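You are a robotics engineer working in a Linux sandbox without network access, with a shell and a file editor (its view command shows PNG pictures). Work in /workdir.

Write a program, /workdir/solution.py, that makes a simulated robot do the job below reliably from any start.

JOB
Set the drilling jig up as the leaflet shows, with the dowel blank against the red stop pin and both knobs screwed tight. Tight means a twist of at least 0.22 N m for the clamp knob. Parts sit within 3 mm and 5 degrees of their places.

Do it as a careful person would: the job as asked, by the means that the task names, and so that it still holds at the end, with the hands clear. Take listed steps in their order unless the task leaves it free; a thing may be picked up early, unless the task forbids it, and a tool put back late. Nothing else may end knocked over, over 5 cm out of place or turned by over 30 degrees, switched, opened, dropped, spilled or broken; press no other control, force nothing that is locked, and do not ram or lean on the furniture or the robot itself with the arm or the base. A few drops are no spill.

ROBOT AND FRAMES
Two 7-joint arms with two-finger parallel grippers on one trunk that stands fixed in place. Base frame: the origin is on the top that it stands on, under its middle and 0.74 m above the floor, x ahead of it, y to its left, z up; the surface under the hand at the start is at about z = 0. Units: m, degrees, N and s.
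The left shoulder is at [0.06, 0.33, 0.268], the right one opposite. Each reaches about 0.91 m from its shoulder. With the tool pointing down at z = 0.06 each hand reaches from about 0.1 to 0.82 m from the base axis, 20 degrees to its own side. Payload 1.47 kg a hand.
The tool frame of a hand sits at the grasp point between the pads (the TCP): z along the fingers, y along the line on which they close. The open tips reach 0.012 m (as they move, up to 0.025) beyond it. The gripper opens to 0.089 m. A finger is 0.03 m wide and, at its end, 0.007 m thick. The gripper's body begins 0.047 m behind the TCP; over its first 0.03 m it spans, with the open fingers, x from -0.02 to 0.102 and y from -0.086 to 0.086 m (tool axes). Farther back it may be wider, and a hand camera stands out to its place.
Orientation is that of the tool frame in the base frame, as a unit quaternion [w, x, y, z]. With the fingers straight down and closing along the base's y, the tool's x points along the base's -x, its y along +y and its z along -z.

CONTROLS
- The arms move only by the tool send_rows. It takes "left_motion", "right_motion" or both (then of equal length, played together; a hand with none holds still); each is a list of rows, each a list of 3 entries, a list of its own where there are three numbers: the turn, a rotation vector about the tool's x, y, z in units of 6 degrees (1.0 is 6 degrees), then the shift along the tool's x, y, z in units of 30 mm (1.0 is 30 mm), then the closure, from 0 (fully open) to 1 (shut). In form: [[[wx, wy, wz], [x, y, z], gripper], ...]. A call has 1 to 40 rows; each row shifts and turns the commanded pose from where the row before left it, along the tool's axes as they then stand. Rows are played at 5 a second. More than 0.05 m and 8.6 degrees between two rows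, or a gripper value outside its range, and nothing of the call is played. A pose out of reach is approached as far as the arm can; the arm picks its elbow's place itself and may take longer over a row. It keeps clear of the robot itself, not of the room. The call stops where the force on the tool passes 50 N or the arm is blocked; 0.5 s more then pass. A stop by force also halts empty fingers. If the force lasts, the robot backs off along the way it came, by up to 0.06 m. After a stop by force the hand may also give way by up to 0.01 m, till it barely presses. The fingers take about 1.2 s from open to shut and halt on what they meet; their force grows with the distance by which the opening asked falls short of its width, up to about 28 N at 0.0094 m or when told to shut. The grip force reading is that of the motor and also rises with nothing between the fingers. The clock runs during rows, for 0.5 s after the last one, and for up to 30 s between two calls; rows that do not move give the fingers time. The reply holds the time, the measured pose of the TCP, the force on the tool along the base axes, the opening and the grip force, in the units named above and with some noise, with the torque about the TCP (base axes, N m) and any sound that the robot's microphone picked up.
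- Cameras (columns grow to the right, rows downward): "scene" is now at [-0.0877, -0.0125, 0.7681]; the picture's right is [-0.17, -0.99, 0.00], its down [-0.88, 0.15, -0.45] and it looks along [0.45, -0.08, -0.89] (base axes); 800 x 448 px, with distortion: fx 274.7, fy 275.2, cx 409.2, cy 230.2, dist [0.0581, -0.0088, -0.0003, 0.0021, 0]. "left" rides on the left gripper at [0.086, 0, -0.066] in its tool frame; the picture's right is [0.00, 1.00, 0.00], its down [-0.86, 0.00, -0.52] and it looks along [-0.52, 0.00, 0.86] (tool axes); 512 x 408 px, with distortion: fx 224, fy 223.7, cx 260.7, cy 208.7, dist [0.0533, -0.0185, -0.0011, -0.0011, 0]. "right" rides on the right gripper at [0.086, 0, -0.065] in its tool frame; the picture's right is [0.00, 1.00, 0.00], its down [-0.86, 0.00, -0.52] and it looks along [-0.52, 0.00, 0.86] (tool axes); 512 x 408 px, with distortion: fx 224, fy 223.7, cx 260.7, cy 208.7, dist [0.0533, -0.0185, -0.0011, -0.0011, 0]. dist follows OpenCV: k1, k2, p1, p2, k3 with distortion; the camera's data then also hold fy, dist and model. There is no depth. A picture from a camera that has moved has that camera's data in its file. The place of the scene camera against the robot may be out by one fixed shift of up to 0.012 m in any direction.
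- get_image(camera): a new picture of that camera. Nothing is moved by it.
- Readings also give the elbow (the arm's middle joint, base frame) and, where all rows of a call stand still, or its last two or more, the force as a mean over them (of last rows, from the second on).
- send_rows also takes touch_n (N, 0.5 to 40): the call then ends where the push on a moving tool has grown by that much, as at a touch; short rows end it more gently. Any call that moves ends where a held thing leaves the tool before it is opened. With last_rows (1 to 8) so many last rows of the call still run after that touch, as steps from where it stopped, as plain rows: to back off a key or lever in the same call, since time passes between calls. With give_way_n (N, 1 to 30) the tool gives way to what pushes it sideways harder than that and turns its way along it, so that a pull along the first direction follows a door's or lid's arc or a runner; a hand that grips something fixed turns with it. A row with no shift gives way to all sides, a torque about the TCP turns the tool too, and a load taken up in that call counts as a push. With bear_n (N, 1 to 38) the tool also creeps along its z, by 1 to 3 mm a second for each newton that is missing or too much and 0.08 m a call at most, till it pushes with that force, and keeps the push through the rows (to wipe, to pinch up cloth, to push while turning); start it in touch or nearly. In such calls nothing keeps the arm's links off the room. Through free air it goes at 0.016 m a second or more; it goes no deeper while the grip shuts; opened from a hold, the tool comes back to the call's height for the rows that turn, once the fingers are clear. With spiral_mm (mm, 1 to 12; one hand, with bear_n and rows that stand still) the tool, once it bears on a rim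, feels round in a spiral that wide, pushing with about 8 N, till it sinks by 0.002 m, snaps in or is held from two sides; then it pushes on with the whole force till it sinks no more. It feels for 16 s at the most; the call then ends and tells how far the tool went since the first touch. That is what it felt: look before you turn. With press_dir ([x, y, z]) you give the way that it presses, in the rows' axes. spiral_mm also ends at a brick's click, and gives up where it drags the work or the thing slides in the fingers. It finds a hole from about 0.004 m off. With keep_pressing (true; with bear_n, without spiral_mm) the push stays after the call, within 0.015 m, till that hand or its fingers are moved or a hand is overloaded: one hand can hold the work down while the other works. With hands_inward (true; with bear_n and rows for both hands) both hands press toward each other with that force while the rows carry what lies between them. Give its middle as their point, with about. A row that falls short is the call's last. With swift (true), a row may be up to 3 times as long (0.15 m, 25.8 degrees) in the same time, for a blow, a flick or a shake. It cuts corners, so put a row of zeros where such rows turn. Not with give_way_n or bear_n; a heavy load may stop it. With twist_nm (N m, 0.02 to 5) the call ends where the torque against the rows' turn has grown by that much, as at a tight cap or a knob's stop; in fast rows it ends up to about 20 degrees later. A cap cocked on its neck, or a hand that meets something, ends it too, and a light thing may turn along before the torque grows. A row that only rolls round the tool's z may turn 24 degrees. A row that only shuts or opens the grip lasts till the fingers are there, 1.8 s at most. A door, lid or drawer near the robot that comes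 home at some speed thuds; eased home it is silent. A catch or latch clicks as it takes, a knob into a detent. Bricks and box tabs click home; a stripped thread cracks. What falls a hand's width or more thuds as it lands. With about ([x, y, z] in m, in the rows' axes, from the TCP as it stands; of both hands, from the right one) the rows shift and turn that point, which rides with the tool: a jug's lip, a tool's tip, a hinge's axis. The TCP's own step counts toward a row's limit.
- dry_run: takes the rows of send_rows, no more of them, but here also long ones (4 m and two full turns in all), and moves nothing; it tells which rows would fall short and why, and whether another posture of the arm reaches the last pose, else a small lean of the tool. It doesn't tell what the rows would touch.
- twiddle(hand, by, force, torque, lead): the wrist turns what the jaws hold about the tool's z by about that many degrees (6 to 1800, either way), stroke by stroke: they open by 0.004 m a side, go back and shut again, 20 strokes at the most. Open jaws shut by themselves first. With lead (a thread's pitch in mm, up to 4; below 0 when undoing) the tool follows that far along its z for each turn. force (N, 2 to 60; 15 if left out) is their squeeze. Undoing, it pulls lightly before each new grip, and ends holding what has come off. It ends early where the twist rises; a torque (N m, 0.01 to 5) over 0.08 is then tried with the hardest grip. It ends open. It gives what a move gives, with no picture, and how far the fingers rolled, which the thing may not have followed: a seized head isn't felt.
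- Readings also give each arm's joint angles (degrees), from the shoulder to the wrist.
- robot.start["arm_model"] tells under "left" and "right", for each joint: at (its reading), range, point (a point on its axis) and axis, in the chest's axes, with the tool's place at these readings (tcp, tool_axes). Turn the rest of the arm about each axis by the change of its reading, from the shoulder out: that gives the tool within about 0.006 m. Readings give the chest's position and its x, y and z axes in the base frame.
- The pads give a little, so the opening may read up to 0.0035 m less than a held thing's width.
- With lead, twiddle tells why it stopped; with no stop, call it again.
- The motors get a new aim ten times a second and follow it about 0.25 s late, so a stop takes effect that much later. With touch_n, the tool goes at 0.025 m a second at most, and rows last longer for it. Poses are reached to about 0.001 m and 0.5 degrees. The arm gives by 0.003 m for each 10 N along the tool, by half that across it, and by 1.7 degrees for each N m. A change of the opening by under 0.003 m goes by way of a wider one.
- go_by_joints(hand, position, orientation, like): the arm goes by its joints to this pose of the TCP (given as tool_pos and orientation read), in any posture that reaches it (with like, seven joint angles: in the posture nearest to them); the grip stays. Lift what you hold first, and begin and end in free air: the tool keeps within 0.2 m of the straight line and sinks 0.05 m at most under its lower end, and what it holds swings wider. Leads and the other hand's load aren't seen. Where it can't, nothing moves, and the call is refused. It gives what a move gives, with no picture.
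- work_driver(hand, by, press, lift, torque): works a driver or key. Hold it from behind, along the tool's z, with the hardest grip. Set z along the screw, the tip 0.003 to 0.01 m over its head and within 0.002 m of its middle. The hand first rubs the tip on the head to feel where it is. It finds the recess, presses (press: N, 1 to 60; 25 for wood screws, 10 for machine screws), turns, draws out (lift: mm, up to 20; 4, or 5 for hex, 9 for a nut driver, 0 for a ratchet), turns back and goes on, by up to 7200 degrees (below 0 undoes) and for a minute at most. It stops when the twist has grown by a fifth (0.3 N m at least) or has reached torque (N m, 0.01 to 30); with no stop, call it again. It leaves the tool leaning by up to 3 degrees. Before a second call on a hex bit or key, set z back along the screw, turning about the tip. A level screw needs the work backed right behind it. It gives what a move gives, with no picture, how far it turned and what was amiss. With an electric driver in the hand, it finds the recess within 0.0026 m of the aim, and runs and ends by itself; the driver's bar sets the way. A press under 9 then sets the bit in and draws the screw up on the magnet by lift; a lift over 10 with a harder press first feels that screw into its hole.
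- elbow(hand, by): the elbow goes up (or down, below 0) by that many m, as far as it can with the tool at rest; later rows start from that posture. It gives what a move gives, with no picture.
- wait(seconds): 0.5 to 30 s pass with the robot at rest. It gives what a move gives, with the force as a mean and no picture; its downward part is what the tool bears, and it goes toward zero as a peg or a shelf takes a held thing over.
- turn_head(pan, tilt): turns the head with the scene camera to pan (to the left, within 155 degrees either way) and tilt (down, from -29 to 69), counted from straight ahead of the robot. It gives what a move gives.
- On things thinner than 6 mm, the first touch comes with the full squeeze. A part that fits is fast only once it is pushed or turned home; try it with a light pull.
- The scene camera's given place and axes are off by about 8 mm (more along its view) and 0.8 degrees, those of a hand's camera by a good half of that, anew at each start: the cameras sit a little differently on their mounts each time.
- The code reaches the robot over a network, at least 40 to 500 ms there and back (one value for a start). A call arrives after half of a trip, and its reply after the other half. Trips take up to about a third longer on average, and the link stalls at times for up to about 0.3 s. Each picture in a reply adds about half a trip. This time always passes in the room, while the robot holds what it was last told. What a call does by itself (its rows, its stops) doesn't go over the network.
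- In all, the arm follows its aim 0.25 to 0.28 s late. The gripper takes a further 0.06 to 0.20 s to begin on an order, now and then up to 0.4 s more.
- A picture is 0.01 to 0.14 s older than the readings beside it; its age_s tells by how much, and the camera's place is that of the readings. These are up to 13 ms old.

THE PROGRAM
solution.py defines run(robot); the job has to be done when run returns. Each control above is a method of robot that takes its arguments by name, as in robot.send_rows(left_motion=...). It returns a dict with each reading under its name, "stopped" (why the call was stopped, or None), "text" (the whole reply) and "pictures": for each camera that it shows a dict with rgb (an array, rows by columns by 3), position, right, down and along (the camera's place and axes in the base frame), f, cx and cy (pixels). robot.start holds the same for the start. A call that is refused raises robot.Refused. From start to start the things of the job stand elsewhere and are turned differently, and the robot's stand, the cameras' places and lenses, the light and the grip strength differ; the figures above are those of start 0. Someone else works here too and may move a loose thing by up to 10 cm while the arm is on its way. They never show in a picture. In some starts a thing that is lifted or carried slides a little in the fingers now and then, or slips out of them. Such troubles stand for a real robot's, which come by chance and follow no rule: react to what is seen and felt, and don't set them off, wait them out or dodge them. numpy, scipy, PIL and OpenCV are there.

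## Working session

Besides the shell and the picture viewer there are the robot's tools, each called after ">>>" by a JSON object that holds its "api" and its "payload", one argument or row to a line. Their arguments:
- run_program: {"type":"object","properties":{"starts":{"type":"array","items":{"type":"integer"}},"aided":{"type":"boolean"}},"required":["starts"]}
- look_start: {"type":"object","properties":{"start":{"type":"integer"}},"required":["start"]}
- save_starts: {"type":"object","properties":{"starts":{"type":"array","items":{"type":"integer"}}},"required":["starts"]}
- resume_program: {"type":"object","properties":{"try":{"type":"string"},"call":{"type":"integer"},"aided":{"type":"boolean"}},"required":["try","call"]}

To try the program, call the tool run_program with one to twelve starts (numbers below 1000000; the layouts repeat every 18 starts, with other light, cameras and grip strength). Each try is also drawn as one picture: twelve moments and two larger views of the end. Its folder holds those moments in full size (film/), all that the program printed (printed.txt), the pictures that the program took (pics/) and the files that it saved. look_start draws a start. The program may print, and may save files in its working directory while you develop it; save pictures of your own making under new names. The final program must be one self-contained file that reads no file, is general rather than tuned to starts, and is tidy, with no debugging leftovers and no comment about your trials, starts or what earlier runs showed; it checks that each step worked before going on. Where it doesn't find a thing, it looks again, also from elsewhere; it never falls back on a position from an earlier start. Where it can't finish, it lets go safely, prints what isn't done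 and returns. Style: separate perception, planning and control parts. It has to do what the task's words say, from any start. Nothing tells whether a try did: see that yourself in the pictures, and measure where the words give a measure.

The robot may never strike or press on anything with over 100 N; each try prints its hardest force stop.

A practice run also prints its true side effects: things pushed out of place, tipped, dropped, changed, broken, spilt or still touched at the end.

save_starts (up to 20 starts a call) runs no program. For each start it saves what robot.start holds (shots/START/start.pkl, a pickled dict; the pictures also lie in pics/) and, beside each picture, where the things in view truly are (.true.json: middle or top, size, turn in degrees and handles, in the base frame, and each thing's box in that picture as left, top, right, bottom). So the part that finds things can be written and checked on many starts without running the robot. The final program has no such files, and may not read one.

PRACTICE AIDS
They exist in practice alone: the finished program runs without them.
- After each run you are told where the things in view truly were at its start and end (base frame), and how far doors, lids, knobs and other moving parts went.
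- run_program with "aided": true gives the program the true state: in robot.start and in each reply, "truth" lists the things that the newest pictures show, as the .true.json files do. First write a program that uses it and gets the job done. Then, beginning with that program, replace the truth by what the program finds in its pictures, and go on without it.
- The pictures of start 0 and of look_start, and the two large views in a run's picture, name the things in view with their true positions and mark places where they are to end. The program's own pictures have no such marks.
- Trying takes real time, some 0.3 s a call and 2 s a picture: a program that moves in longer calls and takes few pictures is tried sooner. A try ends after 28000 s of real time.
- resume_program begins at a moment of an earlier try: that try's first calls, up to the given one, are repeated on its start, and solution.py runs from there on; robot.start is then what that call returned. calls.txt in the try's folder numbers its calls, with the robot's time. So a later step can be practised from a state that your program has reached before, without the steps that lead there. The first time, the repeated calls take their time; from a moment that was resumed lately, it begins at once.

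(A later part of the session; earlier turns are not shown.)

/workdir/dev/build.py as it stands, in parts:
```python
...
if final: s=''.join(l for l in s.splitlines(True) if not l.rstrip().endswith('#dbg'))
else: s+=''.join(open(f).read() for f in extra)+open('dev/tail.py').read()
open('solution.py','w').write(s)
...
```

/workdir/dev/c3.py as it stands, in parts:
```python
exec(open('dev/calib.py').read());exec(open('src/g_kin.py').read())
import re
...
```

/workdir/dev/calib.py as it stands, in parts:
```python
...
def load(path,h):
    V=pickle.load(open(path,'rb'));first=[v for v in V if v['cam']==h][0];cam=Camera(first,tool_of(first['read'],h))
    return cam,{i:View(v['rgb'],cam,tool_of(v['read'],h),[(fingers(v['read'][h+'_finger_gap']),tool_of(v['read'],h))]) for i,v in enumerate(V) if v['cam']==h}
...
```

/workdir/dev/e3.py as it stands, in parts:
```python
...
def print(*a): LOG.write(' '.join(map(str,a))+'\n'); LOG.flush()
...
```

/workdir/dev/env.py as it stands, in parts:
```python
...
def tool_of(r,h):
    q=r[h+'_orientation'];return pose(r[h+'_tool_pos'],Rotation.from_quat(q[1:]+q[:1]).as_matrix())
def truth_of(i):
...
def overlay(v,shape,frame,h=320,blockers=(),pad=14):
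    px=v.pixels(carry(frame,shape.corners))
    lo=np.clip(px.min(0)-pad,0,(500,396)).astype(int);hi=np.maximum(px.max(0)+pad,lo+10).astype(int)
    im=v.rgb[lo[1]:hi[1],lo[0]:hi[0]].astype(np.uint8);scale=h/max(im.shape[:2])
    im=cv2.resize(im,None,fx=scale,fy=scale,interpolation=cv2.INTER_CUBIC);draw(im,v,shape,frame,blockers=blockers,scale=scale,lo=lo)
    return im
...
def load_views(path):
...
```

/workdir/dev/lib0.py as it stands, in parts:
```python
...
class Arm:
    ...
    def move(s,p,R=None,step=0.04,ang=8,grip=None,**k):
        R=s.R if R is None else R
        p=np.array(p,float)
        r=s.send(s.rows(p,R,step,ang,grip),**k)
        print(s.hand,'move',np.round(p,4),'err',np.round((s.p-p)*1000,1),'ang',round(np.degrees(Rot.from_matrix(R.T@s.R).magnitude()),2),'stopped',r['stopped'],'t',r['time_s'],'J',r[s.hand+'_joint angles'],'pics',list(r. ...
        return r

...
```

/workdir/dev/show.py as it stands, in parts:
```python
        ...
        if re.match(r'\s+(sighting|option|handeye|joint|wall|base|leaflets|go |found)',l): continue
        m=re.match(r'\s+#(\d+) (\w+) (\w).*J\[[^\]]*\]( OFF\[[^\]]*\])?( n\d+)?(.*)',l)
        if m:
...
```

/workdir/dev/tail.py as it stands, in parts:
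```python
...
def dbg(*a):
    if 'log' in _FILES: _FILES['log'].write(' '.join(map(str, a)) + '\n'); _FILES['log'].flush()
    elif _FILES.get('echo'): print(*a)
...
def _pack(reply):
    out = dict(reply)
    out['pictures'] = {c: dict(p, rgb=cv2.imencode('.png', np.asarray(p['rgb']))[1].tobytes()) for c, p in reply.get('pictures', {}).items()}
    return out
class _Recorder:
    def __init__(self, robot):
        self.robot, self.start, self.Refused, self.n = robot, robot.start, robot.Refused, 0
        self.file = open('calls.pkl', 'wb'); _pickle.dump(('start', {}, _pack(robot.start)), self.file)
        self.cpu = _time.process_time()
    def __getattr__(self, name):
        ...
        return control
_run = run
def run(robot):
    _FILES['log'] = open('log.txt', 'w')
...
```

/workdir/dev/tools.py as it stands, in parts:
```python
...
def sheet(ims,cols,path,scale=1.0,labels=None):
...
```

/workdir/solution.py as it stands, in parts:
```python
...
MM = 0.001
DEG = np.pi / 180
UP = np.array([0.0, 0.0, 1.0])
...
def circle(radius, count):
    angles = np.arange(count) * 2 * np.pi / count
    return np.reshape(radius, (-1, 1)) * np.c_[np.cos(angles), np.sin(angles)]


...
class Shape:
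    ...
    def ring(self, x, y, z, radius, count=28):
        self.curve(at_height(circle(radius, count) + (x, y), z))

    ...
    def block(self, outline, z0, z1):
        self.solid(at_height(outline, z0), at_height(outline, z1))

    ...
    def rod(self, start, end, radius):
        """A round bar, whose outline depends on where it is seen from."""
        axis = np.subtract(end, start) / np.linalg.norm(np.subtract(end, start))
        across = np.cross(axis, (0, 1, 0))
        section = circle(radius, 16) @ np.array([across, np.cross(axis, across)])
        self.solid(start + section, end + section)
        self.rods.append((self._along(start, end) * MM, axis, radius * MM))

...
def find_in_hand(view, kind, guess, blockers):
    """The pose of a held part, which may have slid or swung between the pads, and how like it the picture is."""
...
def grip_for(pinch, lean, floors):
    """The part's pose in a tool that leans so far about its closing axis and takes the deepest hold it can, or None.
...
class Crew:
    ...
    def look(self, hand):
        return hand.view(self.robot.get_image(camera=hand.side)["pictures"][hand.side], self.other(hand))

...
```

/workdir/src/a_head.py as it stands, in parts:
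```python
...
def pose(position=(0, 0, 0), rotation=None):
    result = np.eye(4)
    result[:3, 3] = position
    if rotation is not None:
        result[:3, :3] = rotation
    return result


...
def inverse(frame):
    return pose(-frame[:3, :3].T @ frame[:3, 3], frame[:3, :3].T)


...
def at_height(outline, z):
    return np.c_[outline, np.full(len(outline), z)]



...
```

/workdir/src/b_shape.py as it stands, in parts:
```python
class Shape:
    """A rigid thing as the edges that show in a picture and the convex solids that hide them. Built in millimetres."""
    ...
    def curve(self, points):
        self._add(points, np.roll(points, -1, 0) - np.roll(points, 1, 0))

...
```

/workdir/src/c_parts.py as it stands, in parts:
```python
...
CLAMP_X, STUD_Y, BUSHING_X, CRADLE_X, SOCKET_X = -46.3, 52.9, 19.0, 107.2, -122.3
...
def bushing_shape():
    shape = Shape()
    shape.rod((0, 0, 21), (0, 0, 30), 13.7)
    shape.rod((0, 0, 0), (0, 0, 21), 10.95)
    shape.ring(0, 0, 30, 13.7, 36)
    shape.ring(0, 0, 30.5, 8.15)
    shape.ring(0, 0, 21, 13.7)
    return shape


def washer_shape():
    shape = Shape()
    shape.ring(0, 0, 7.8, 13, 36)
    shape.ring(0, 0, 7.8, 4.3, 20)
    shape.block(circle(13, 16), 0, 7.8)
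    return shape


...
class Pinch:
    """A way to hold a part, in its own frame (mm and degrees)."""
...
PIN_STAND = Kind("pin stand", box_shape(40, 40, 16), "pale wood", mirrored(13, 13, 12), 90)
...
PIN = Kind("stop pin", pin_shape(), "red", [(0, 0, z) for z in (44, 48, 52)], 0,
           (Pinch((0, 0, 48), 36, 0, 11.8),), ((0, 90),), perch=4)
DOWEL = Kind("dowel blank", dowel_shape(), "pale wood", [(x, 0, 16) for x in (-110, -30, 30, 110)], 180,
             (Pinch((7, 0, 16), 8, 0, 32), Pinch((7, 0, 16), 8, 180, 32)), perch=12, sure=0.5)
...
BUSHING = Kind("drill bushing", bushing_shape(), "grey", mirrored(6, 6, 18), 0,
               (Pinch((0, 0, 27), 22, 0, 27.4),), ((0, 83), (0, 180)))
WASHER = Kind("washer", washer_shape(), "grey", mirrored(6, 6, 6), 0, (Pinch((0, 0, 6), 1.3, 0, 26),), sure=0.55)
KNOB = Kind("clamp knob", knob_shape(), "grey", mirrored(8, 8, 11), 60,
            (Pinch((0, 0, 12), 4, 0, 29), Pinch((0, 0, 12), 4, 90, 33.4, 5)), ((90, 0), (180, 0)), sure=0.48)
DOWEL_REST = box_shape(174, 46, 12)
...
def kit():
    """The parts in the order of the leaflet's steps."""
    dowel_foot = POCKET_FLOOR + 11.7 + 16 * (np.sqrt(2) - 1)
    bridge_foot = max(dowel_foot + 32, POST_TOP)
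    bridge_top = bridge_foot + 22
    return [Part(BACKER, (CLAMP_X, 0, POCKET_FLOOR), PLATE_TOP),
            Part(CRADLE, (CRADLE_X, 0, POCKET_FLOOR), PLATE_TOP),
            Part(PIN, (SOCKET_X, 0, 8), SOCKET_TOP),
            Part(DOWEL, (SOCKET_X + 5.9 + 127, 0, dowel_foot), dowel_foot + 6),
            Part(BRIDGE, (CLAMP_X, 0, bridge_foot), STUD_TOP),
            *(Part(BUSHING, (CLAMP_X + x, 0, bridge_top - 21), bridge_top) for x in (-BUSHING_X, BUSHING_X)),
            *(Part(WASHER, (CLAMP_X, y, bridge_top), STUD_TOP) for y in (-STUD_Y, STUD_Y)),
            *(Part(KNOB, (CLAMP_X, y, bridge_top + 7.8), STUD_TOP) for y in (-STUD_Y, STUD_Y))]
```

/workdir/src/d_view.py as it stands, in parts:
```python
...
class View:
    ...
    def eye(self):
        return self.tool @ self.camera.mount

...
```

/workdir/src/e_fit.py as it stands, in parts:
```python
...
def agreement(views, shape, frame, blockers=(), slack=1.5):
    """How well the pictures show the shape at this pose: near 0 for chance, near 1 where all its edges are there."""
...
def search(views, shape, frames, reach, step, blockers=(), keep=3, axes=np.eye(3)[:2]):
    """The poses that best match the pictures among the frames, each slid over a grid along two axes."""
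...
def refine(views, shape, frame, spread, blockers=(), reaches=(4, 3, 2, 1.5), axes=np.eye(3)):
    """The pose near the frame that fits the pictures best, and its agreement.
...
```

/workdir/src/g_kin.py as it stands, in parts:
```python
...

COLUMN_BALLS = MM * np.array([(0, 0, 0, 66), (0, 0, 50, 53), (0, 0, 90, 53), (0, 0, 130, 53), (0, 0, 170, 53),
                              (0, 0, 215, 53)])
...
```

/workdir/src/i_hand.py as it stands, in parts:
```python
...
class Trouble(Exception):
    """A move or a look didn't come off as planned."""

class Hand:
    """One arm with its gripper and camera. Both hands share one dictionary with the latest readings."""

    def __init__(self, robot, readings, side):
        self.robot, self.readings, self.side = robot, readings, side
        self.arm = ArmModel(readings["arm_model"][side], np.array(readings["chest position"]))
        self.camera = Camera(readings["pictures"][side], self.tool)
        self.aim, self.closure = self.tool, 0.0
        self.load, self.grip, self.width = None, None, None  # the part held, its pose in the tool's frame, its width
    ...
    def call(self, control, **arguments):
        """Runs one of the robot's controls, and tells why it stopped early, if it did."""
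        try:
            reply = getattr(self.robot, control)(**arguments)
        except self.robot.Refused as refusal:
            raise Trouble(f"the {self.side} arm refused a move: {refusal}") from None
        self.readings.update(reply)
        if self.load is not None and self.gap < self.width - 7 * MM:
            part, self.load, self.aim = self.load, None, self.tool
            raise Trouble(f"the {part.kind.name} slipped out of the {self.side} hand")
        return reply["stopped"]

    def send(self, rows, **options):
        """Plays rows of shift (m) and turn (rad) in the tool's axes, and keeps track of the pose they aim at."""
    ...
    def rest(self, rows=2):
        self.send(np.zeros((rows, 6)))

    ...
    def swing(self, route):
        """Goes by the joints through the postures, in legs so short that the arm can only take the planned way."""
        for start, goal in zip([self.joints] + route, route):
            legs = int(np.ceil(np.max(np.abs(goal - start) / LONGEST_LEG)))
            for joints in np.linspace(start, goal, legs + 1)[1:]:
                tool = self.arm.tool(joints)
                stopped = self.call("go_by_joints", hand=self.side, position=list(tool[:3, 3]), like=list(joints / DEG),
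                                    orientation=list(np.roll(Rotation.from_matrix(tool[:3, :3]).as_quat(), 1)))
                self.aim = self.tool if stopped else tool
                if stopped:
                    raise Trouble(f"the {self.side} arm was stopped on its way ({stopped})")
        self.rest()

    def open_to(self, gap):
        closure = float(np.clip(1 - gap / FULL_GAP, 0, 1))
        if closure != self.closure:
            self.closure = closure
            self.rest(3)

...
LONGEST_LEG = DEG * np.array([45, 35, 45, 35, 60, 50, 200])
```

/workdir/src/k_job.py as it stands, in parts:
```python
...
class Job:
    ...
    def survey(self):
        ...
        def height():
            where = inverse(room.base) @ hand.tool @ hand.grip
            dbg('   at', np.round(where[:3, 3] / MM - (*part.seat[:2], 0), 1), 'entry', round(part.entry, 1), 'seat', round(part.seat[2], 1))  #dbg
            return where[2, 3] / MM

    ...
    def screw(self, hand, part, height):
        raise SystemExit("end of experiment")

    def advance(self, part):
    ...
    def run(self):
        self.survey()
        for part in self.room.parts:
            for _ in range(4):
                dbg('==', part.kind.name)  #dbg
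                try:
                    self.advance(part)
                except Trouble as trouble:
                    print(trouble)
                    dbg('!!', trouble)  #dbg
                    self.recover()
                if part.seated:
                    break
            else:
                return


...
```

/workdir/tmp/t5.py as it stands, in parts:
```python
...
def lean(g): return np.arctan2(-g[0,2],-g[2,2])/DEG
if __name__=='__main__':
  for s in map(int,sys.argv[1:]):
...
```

View /workdir/tmp/a.png

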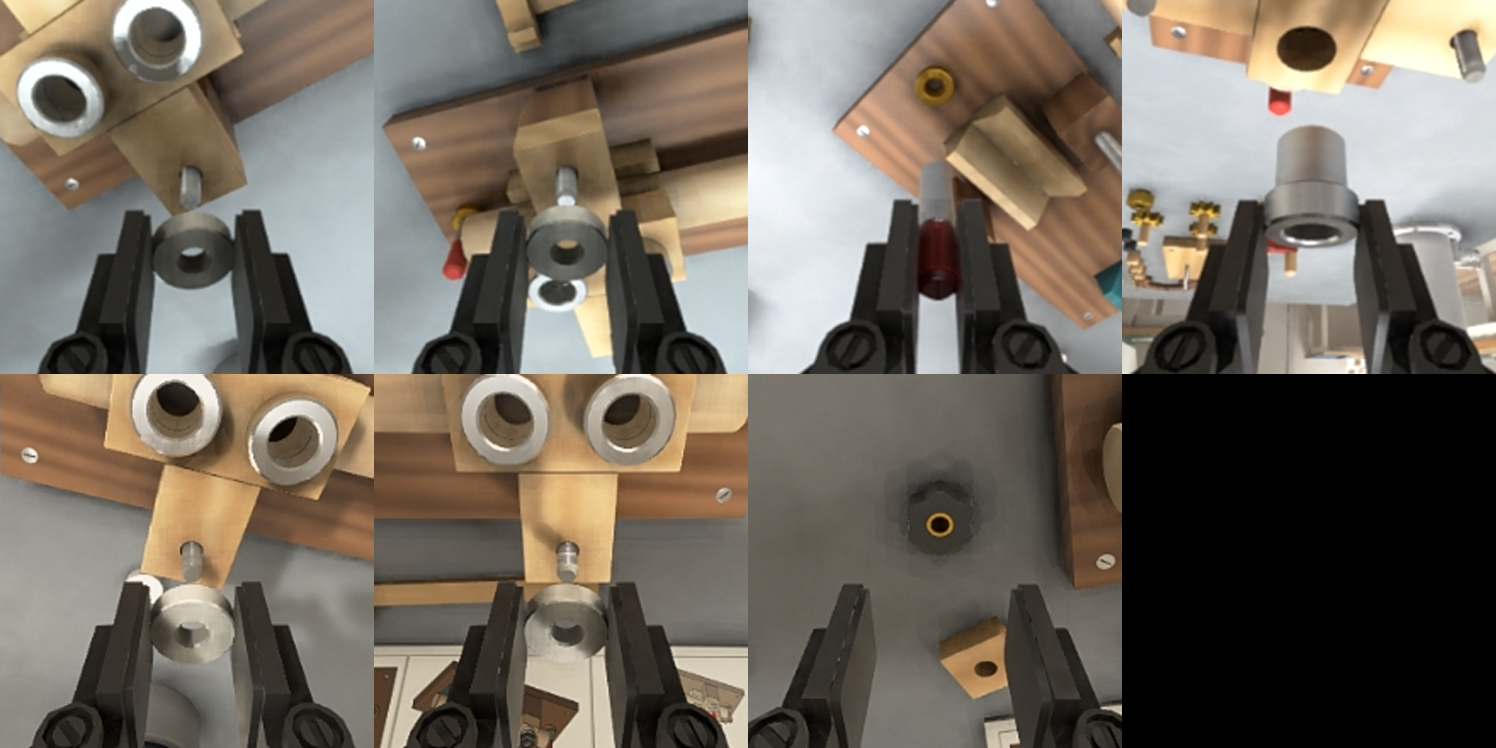

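```bash
cd /workdir && python3 - <<'EOF'
def sub(p,*pairs):
    s=open(p).read()
    for a,b in pairs:
        assert a in s,(p,a)
        s=s.replace(a,b)
    open(p,'w').write(s)
open('dev/sub.py','w').write('''def sub(p,*pairs):
    p='/workdir/'+p;s=open(p).read()
    for a,b in pairs:
        assert a in s,(p,a)
        s=s.replace(a,b)
    open(p,'w').write(s)
''')
sub('src/c_parts.py',
('''    shape.ring(0, 0, 7.8, 13, 36)
    shape.ring(0, 0, 7.8, 4.3, 20)
    shape.block(circle(13, 16), 0, 7.8)
''','''    shape.ring(0, 0, 7.8, 13, 36)
    shape.ring(0, 0, 0, 13, 36)
    shape.ring(0, 0, 7.8, 4.3, 20)
    shape.block(circle(13, 24), 0, 7.8)
'''),
('''    shape.rod((0, 0, 21), (0, 0, 30), 13.7)
    shape.rod((0, 0, 0), (0, 0, 21), 10.95)
    shape.ring(0, 0, 30, 13.7, 36)
    shape.ring(0, 0, 30.5, 8.15)
    shape.ring(0, 0, 21, 13.7)
''','''    shape.rod((0, 0, 20.5), (0, 0, 30), 13.7)
    shape.rod((0, 0, 0), (0, 0, 20.5), 10.95)
    shape.ring(0, 0, 30, 13.7, 36)
    shape.ring(0, 0, 30.5, 8.15)
    shape.ring(0, 0, 20.5, 13.7)
    shape.ring(0, 0, 0.5, 10.95)
'''),
("(Pinch((0, 0, 12), 4, 0, 29), Pinch((0, 0, 12), 4, 90, 33.4, 5)), ((90, 0), (180, 0)), sure=0.48)","(Pinch((0, 0, 12), 4, 0, 34), Pinch((0, 0, 12), 4, 30, 34)), ((0, 90), (0, 180)), sure=0.48)"),
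("(SOCKET_X, 0, 8)","(SOCKET_X, 0, 10)"),("bridge_top - 21)","bridge_top - 19.7)"))
sub('src/g_kin.py',("(0, 0, 50, 53), (0, 0, 90, 53)","(0, 0, 40, 64), (0, 0, 75, 64), (0, 0, 100, 58)"))
sub('src/i_hand.py',
('''class Hand:''','''class Refusal(Trouble):
    """The robot wouldn't make a move."""


class Hand:'''),
('raise Trouble(f"the {self.side} arm refused','raise Refusal(f"the {self.side} arm refused'),
('''            legs = int(np.ceil(np.max(np.abs(goal - start) / LONGEST_LEG)))
            for joints in np.linspace(start, goal, legs + 1)[1:]:
                tool = self.arm.tool(joints)
                stopped = self.call("go_by_joints", hand=self.side, position=list(tool[:3, 3]), like=list(joints / DEG),
                                    orientation=list(np.roll(Rotation.from_matrix(tool[:3, :3]).as_quat(), 1)))
                self.aim = self.tool if stopped else tool
                if stopped:
                    raise Trouble(f"the {self.side} arm was stopped on its way ({stopped})")
        self.rest()
''','''            leg, done = 1 / np.ceil(np.max(np.abs(goal - start) / LONGEST_LEG) + 1e-9), 0.0
            while done < 0.999:
                shares = dict.fromkeys(min(done + length * leg, 1.0) for length in (1, 0.5, 1.4, 0.75, 0.25))
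                done = next((share for share in shares if self.reach(start + share * (goal - start))), None)
                if done is None:
                    raise Refusal(f"the {self.side} arm won't take the planned way")
        self.rest()

    def reach(self, joints):
        """Goes to a nearby posture, and tells whether the robot would."""
        tool = self.arm.tool(joints)
        try:
            stopped = self.call("go_by_joints", hand=self.side, position=list(tool[:3, 3]), like=list(joints / DEG),
                                orientation=list(np.roll(Rotation.from_matrix(tool[:3, :3]).as_quat(), 1)))
        except Refusal:
            return False
        self.aim = self.tool if stopped else tool
        if stopped:
            raise Trouble(f"the {self.side} arm was {stopped}")
        return True
'''))
sub('src/k_job.py',
('''        raise SystemExit("end of experiment")
''','''        for _ in range(4):
            hand.send([np.r_[0, 0, 0, 0, 0, 10 * DEG]] * 3 + [np.zeros(6)], bear_n=4, twist_nm=0.2)
            height()
        hand.load = None
        hand.open_to(0.044)
        hand.send([np.r_[0, 0, 0, 0, 0, -20 * DEG]] * 6 + [np.zeros(6)])
        self.crew.look(hand)
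        for _ in range(3):
            hand.call("twiddle", hand=hand.side, by=360, lead=1.25, torque=0.35)
            height()
            self.crew.look(hand)
        raise SystemExit("end of experiment")
'''),
('''        self.survey()
        for part in self.room.parts:
            for _ in range(4):
                dbg('==', part.kind.name)  #dbg
''','''        if not restore(self):  #dbg
         self.survey()
        for part in self.room.parts:
            for _ in range(4 * (not part.seated)):
                dbg('==', part.kind.name, checkpoint(self))  #dbg
'''),
('''            else:
                return
''','''            if not part.seated:
                return
'''))
sub('dev/tail.py',("_run = run\n",'''def checkpoint(job):
    r, n = job.room, job.crew.robot.n
    _pickle.dump(dict(n=n, start=job.crew.robot.first, base=r.base, wall=r.wall, leaflets=r.leaflets, holders={k.name: f for k, (s, f) in r.holders.items()},
        parts=[(p.frame, p.seated, job.trail.get(p)) for p in r.parts], hands={s: (h.camera.mount, h.closure) for s, h in job.crew.hands.items()}), open('state_%d.pkl' % n, 'wb'))
    return n
def restore(job):
    if _STATE is None: return False
    r, S = job.room, _STATE
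    r.base, r.wall, r.leaflets, r.doubt = S['base'], S['wall'], S['leaflets'], 0.0
    r.holders = {k: (s, S['holders'][k.name]) for k, s in ((PIN, PIN_STAND.shape), (DOWEL, DOWEL_REST)) if k.name in S['holders']}
    for p, (f, seated, trail) in zip(r.parts, S['parts']):
        p.frame, p.seated = f, seated
        if trail: job.trail[p] = trail
    job.crew.readings.update({k: v for k, v in job.crew.robot.robot.start.items() if k != 'pictures'})
    for s, h in job.crew.hands.items():
        h.camera.mount, h.closure = S['hands'][s]; h.aim = h.tool
    job.crew.right.rest(1)
    for h in job.crew.hands.values(): h.aim = h.tool
    return True
_run = run
'''),
("""        self.file = open('calls.pkl', 'wb'); _pickle.dump(('start', {}, _pack(robot.start)), self.file)
""","""        if _STATE is not None: self.start, self.n = _STATE['start'], _STATE['n']
        self.first = dict(self.start, pictures={c: dict(p, rgb=np.zeros((2, 2, 3), np.uint8)) for c, p in self.start['pictures'].items()})
        self.file = open('calls.pkl', 'wb'); _pickle.dump(('start', {}, _pack(self.start)), self.file)
"""))
open('dev/build.py','w').write('''import glob,sys,re,base64
final='final' in sys.argv
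extra=[a for a in sys.argv[1:] if a.endswith('.py')]
state=[a for a in sys.argv[1:] if a.endswith('.pkl')]
s=''.join(open(f).read() for f in sorted(glob.glob('src/*.py')))
if final:
    s=''.join(l for l in s.splitlines(True) if not l.rstrip().endswith('#dbg')).replace('\\n         self.survey()','\\n        self.survey()')
else:
    s+=''.join(open(f).read() for f in extra)+open('dev/tail.py').read()
    s+='import base64 as _b\\n_STATE = '+('_pickle.loads(_b.b64decode(%r))\\n'%base64.b64encode(open(state[0],'rb').read()) if state else 'None\\n')
open('solution.py','w').write(s)
compile(s,'solution.py','exec')
print(len(s.splitlines()),'lines; longest',max(map(len,s.splitlines())))
''')
EOF
cat > tmp/t4.py <<'EOF'
exec(open('dev/env.py').read())
import re
def mounts(run):
    # rebuild the calibration from the recorded survey
    H,V,C=load_views('runs/'+run);return H,V,C
cal=pickle.load(open('tmp/cal5.pkl','rb'))
d=dbg
for run,s,ns in (('009_start7',7,(216,233,161,182)),('009_start12',12,(217,236,174,196))):
    H,V,C=load_views('runs/'+run)
    b,H['right'].camera.mount,H['left'].camera.mount=cal[s]
    for v in V['left']+V['right']:
        if v.n in ns:
            k=WASHER if v.n>200 else BUSHING;p=k.pinches[0]
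            g=grip_for(p,30 if v.n==161 else 0,[(UP,p.floor*MM)])
            print(run,v.n,k.name);find_in_hand(v,k,v.tool@g,())
EOF
python3 tmp/t4.py; python3 dev/build.py
```

```text
009_start7 216 washer
   in hand [-0.2 -0.0 0.4 | -0.0 0.1 0.0] 0.41 [-3.9 0.0 -4.9 | 0.0 0.2 0.0] 0.52 [1.2 -0.1 0.8 | 0.0 -4.2 0.0] 0.46
009_start7 233 washer
   in hand [1.3 0.0 -1.4 | -0.0 0.2 -0.0] 0.37 [-0.8 0.1 -5.2 | 0.0 -7.6 -0.0] 0.37 [-1.7 0.0 -6.1 | -0.0 0.1 -0.0] 0.48
009_start7 161 drill bushing
   in hand [-0.3 0.0 -0.0 | -0.0 0.2 -0.0] 0.10 [5.3 0.1 15.3 | -0.0 -0.1 -0.0] 0.18 [5.5 -0.1 4.2 | 0.0 -3.8 0.0] 0.18
009_start7 182 drill bushing
   in hand [0.3 0.0 -0.6 | -0.0 -1.5 -0.0] 0.54 [0.3 0.0 -0.6 | -0.0 -1.5 -0.0] 0.54 [-3.7 -0.1 -11.4 | -0.0 -7.8 0.0] 0.39
009_start12 174 drill bushing
   in hand [-0.2 -0.1 -0.4 | -0.0 1.2 0.0] 0.53 [-1.1 -0.0 -1.4 | 0.0 -1.3 -0.0] 0.50 [-6.8 -0.1 -11.8 | -0.0 -3.9 0.0] 0.43
009_start12 217 washer
   in hand [0.0 -0.1 -0.6 | -0.0 0.0 -0.0] 0.45 [-2.4 -0.1 -2.8 | -0.0 0.3 0.0] 0.51 [-1.7 -0.1 -2.5 | -0.0 -3.8 0.0] 0.46
009_start12 236 washer
   in hand [0.1 -0.1 0.5 | 0.0 -0.0 0.0] 0.43 [-1.8 -0.1 -3.0 | 0.0 -3.7 -0.0] 0.50 [-1.0 0.0 -2.7 | -0.0 -7.8 -0.0] 0.38
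009_start12 196 drill bushing
   in hand [-0.5 0.1 0.1 | -0.0 0.9 -0.0] 0.58 [-5.4 0.1 -8.6 | -0.0 -3.6 -0.0] 0.41 [-8.6 0.1 -10.6 | 0.0 -0.8 -0.0] 0.35
1807 lines; longest 268
```

```bash
cd /workdir && cat > tmp/t4.py <<'EOF'
exec(open('dev/env.py').read())
cal=pickle.load(open('tmp/cal5.pkl','rb'))
ims=[];raw=[]
for run,s,ns in (('009_start7',7,(216,182)),('009_start12',12,(217,236,174))):
    H,V,C=load_views('runs/'+run)
    b,H['right'].camera.mount,H['left'].camera.mount=cal[s]
    for v in V['left']+V['right']:
        if v.n in ns:
            k=WASHER if v.n>200 else BUSHING;p=k.pinches[0]
            g=grip_for(p,0,[(UP,p.floor*MM)])
            ims.append(overlay(v,k.shape,v.tool@g,h=380));e=Shape();e.hulls=k.shape.hulls;raw.append(overlay(v,e,v.tool@g,h=380))
            print([C[v.n-1][2][h+'_finger_gap'] for h in('left','right')])
sheet(ims+raw,5,'tmp/a.png',0.8)
EOF
python3 tmp/t4.py
```

```text
[0.0262, 0.0447]
[0.0581, 0.0281]
[0.0282, 0.0888]
[0.0262, 0.036]
[0.0257, 0.036]
```

View /workdir/tmp/a.png

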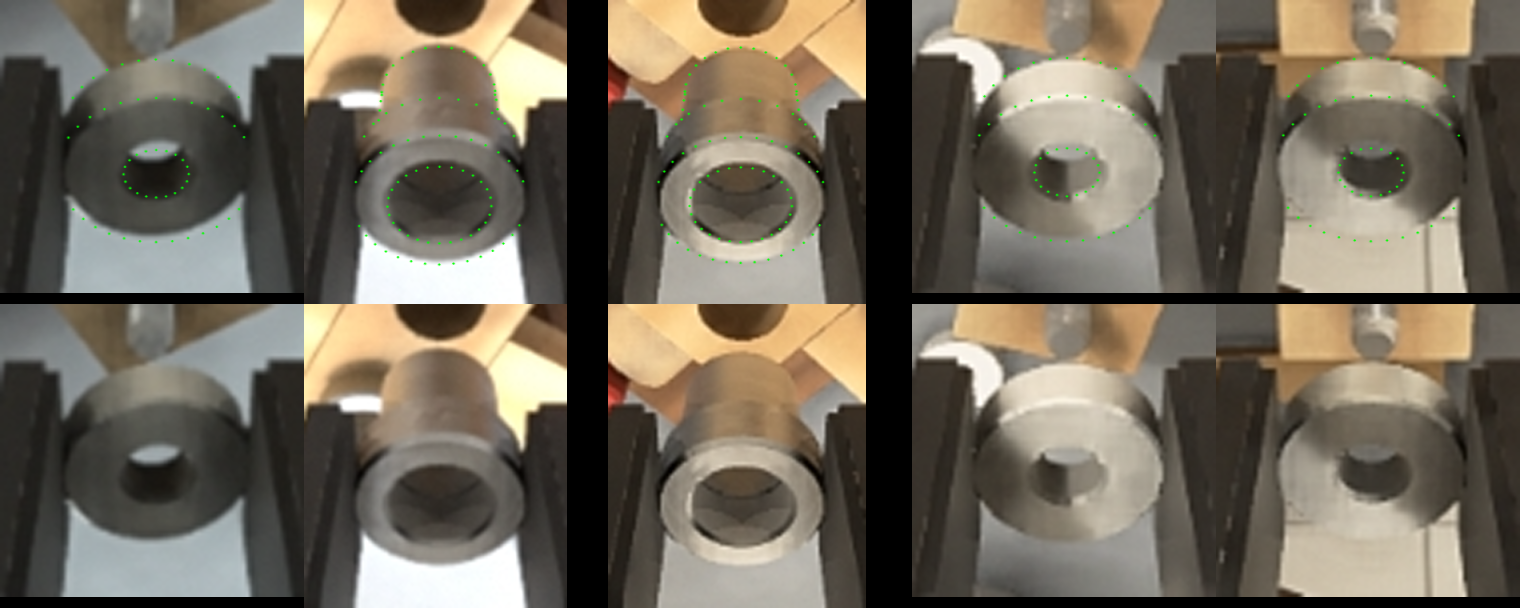

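```bash
cd /workdir && cat > dev/fitshape.py <<'EOF'
exec(open('dev/env.py').read())
import re
from scipy.optimize import minimize
def parse(t):
    v=[float(x) for x in t.replace('|','').split()];return pose(np.array(v[:3])*MM,Rotation.from_euler('ZYX',v[3:],degrees=True).as_matrix())
def samples(run,name):
    """(view, frame, in_hand) for the pick and in-hand looks of one kind"""
    H,V,C=load_views('runs/'+run);S=sorted(glob.glob(f'runs/{run}/state_*.pkl'))
    if S:
        for h,(m,_) in pickle.load(open(S[0],'rb'))['hands'].items(): H[h].camera.mount=m
    else: _,H['right'].camera.mount,H['left'].camera.mount=pickle.load(open('tmp/cal5.pkl','rb'))[int(run.split('start')[1])]
    by={v.n:(v,h) for h in V for v in V[h]};out=[];cur=None;n=0
    for l in open(f'runs/{run}/log.txt'):
        if l.startswith('=='): cur=l[3:].startswith(name)
        m=re.match(r'\s+#(\d+)',l)
        if m: n=int(m[1])
        if cur and l.startswith(' seen'):
            f=parse(re.search(r'\[(.*?)\]',l)[1]);v,h=by[n];out.append((v,f,0));grip=inverse(tool_of(C[n+3][2],h))@f if n+3<len(C) and isinstance(C[n+3][2],dict) and h+'_tool_pos' in C[n+3][2] else None
        if cur and l.startswith('   in hand'):
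            v,h=by[n];g=grip.copy();g[1,3]=0;out.append((v,v.tool@g,1))
    return out
def fit(S,build,p0):
    def poses(sh): return [refine([v],sh,f,[0.7*MM,0.7*MM,0.5*MM*ih,0,0,0],reaches=(2,1.5))[0] for v,f,ih in S]
    p=np.array(p0,float)
    for it in range(3):
        P=poses(build(*p))
        def cost(q):
            sh=build(*q);return -np.mean([agreement([v],sh,f) for (v,_,_),f in zip(S,P)])
        for i in range(len(p)):
            c=[(cost(p+d*np.eye(len(p))[i])+0.002*abs(d),d) for d in np.arange(-0.9,0.91,0.15)];p[i]+=min(c)[1]
        print(p.round(2),round(cost(p),3),[round(agreement([v],build(*p),f),2) for (v,_,_),f in zip(S,P)])
    return p
def washer(rt,zt,rb,zb,ri,zi):
    s=Shape();s.ring(0,0,zt,rt,36);s.ring(0,0,zb,rb,36);s.ring(0,0,zi,ri,20);s.block(circle(min(rt,rb),24),zb,min(zt,zi));return s
def bushing(rh,zh0,zh1,rb,z0,ri,zi):
    s=Shape();s.rod((0,0,zh0),(0,0,min(zh1,zi)),rh);s.rod((0,0,z0),(0,0,zh0),rb);s.ring(0,0,zh1,rh,36);s.ring(0,0,zi,ri);s.ring(0,0,zh0,rh);s.ring(0,0,z0,rb);return s
def pin(r,z0,z1,z2,rt):
    s=Shape(2);s.rod((0,0,z1),(0,0,z2),r);s.rod((0,0,z0),(0,0,z1),r);s.ring(0,0,z2,rt,20);s.ring(0,0,z1,r,20);return s
def knob(r,a,zt,zb,r1,r2):
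    s=Shape();lobes=circle(r+a*np.cos(6*np.arange(48)*2*np.pi/48),48);s.curve(at_height(lobes,zt));s.curve(at_height(lobes,zb));s.ring(0,0,zt,r1,20);s.ring(0,0,zt,r2,16);s.block(lobes[::8],zb,zt);return s
if __name__=='__main__':
    runs=sys.argv[2:]
    for k in sys.argv[1].split(','):
        name,b,p0={'w':('washer',washer,(13,7.8,13,0,4.8,7.8)),'b':('drill',bushing,(13.7,20.5,30,10.95,0.5,8.15,30.5)),'p':('stop',pin,(5.9,0,36.5,57,5.9)),'k':('clamp',knob,(15.33,1.36,17.6,3,6.1,4))}[k]
        fit(sum([samples(r,name) for r in runs],[]),b,p0)
EOF
OMP_NUM_THREADS=1 python3 dev/fitshape.py w,b,p 009_start7 009_start12
```

```text
[12.85  7.5  12.55 -0.45  4.8   7.65] -0.624 [0.79, 0.79, 0.5, 0.8, 0.07, 0.79, 0.49, 0.89, 0.5]
[12.85  7.5  12.55 -0.45  4.8   7.5 ] -0.631 [0.8, 0.8, 0.51, 0.79, 0.03, 0.8, 0.54, 0.89, 0.51]
[12.85  7.2  12.4  -0.6   4.8   7.5 ] -0.625 [0.79, 0.8, 0.51, 0.8, 0.04, 0.79, 0.53, 0.89, 0.49]
[13.85 20.35 30.15 10.65  0.8   8.3  30.8 ] -0.65 [0.65, 0.63, 0.66, 0.6, 0.78, 0.57, 0.76, 0.56]
[13.7  20.65 30.3  10.65  0.95  8.6  31.1 ] -0.669 [0.63, 0.66, 0.68, 0.64, 0.8, 0.63, 0.75, 0.56]
[13.7  20.65 30.3  10.8   1.1   8.6  31.1 ] -0.672 [0.63, 0.66, 0.68, 0.64, 0.81, 0.63, 0.75, 0.58]
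[ 5.75 -0.45 36.5  56.1   6.35] -0.613 [0.67, 0.6, 0.52, 0.66]
[ 5.9   0.   36.05 56.1   6.35] -0.619 [0.66, 0.55, 0.52, 0.75]
[ 5.9   0.45 36.05 56.1   6.35] -0.644 [0.67, 0.62, 0.52, 0.76]
```

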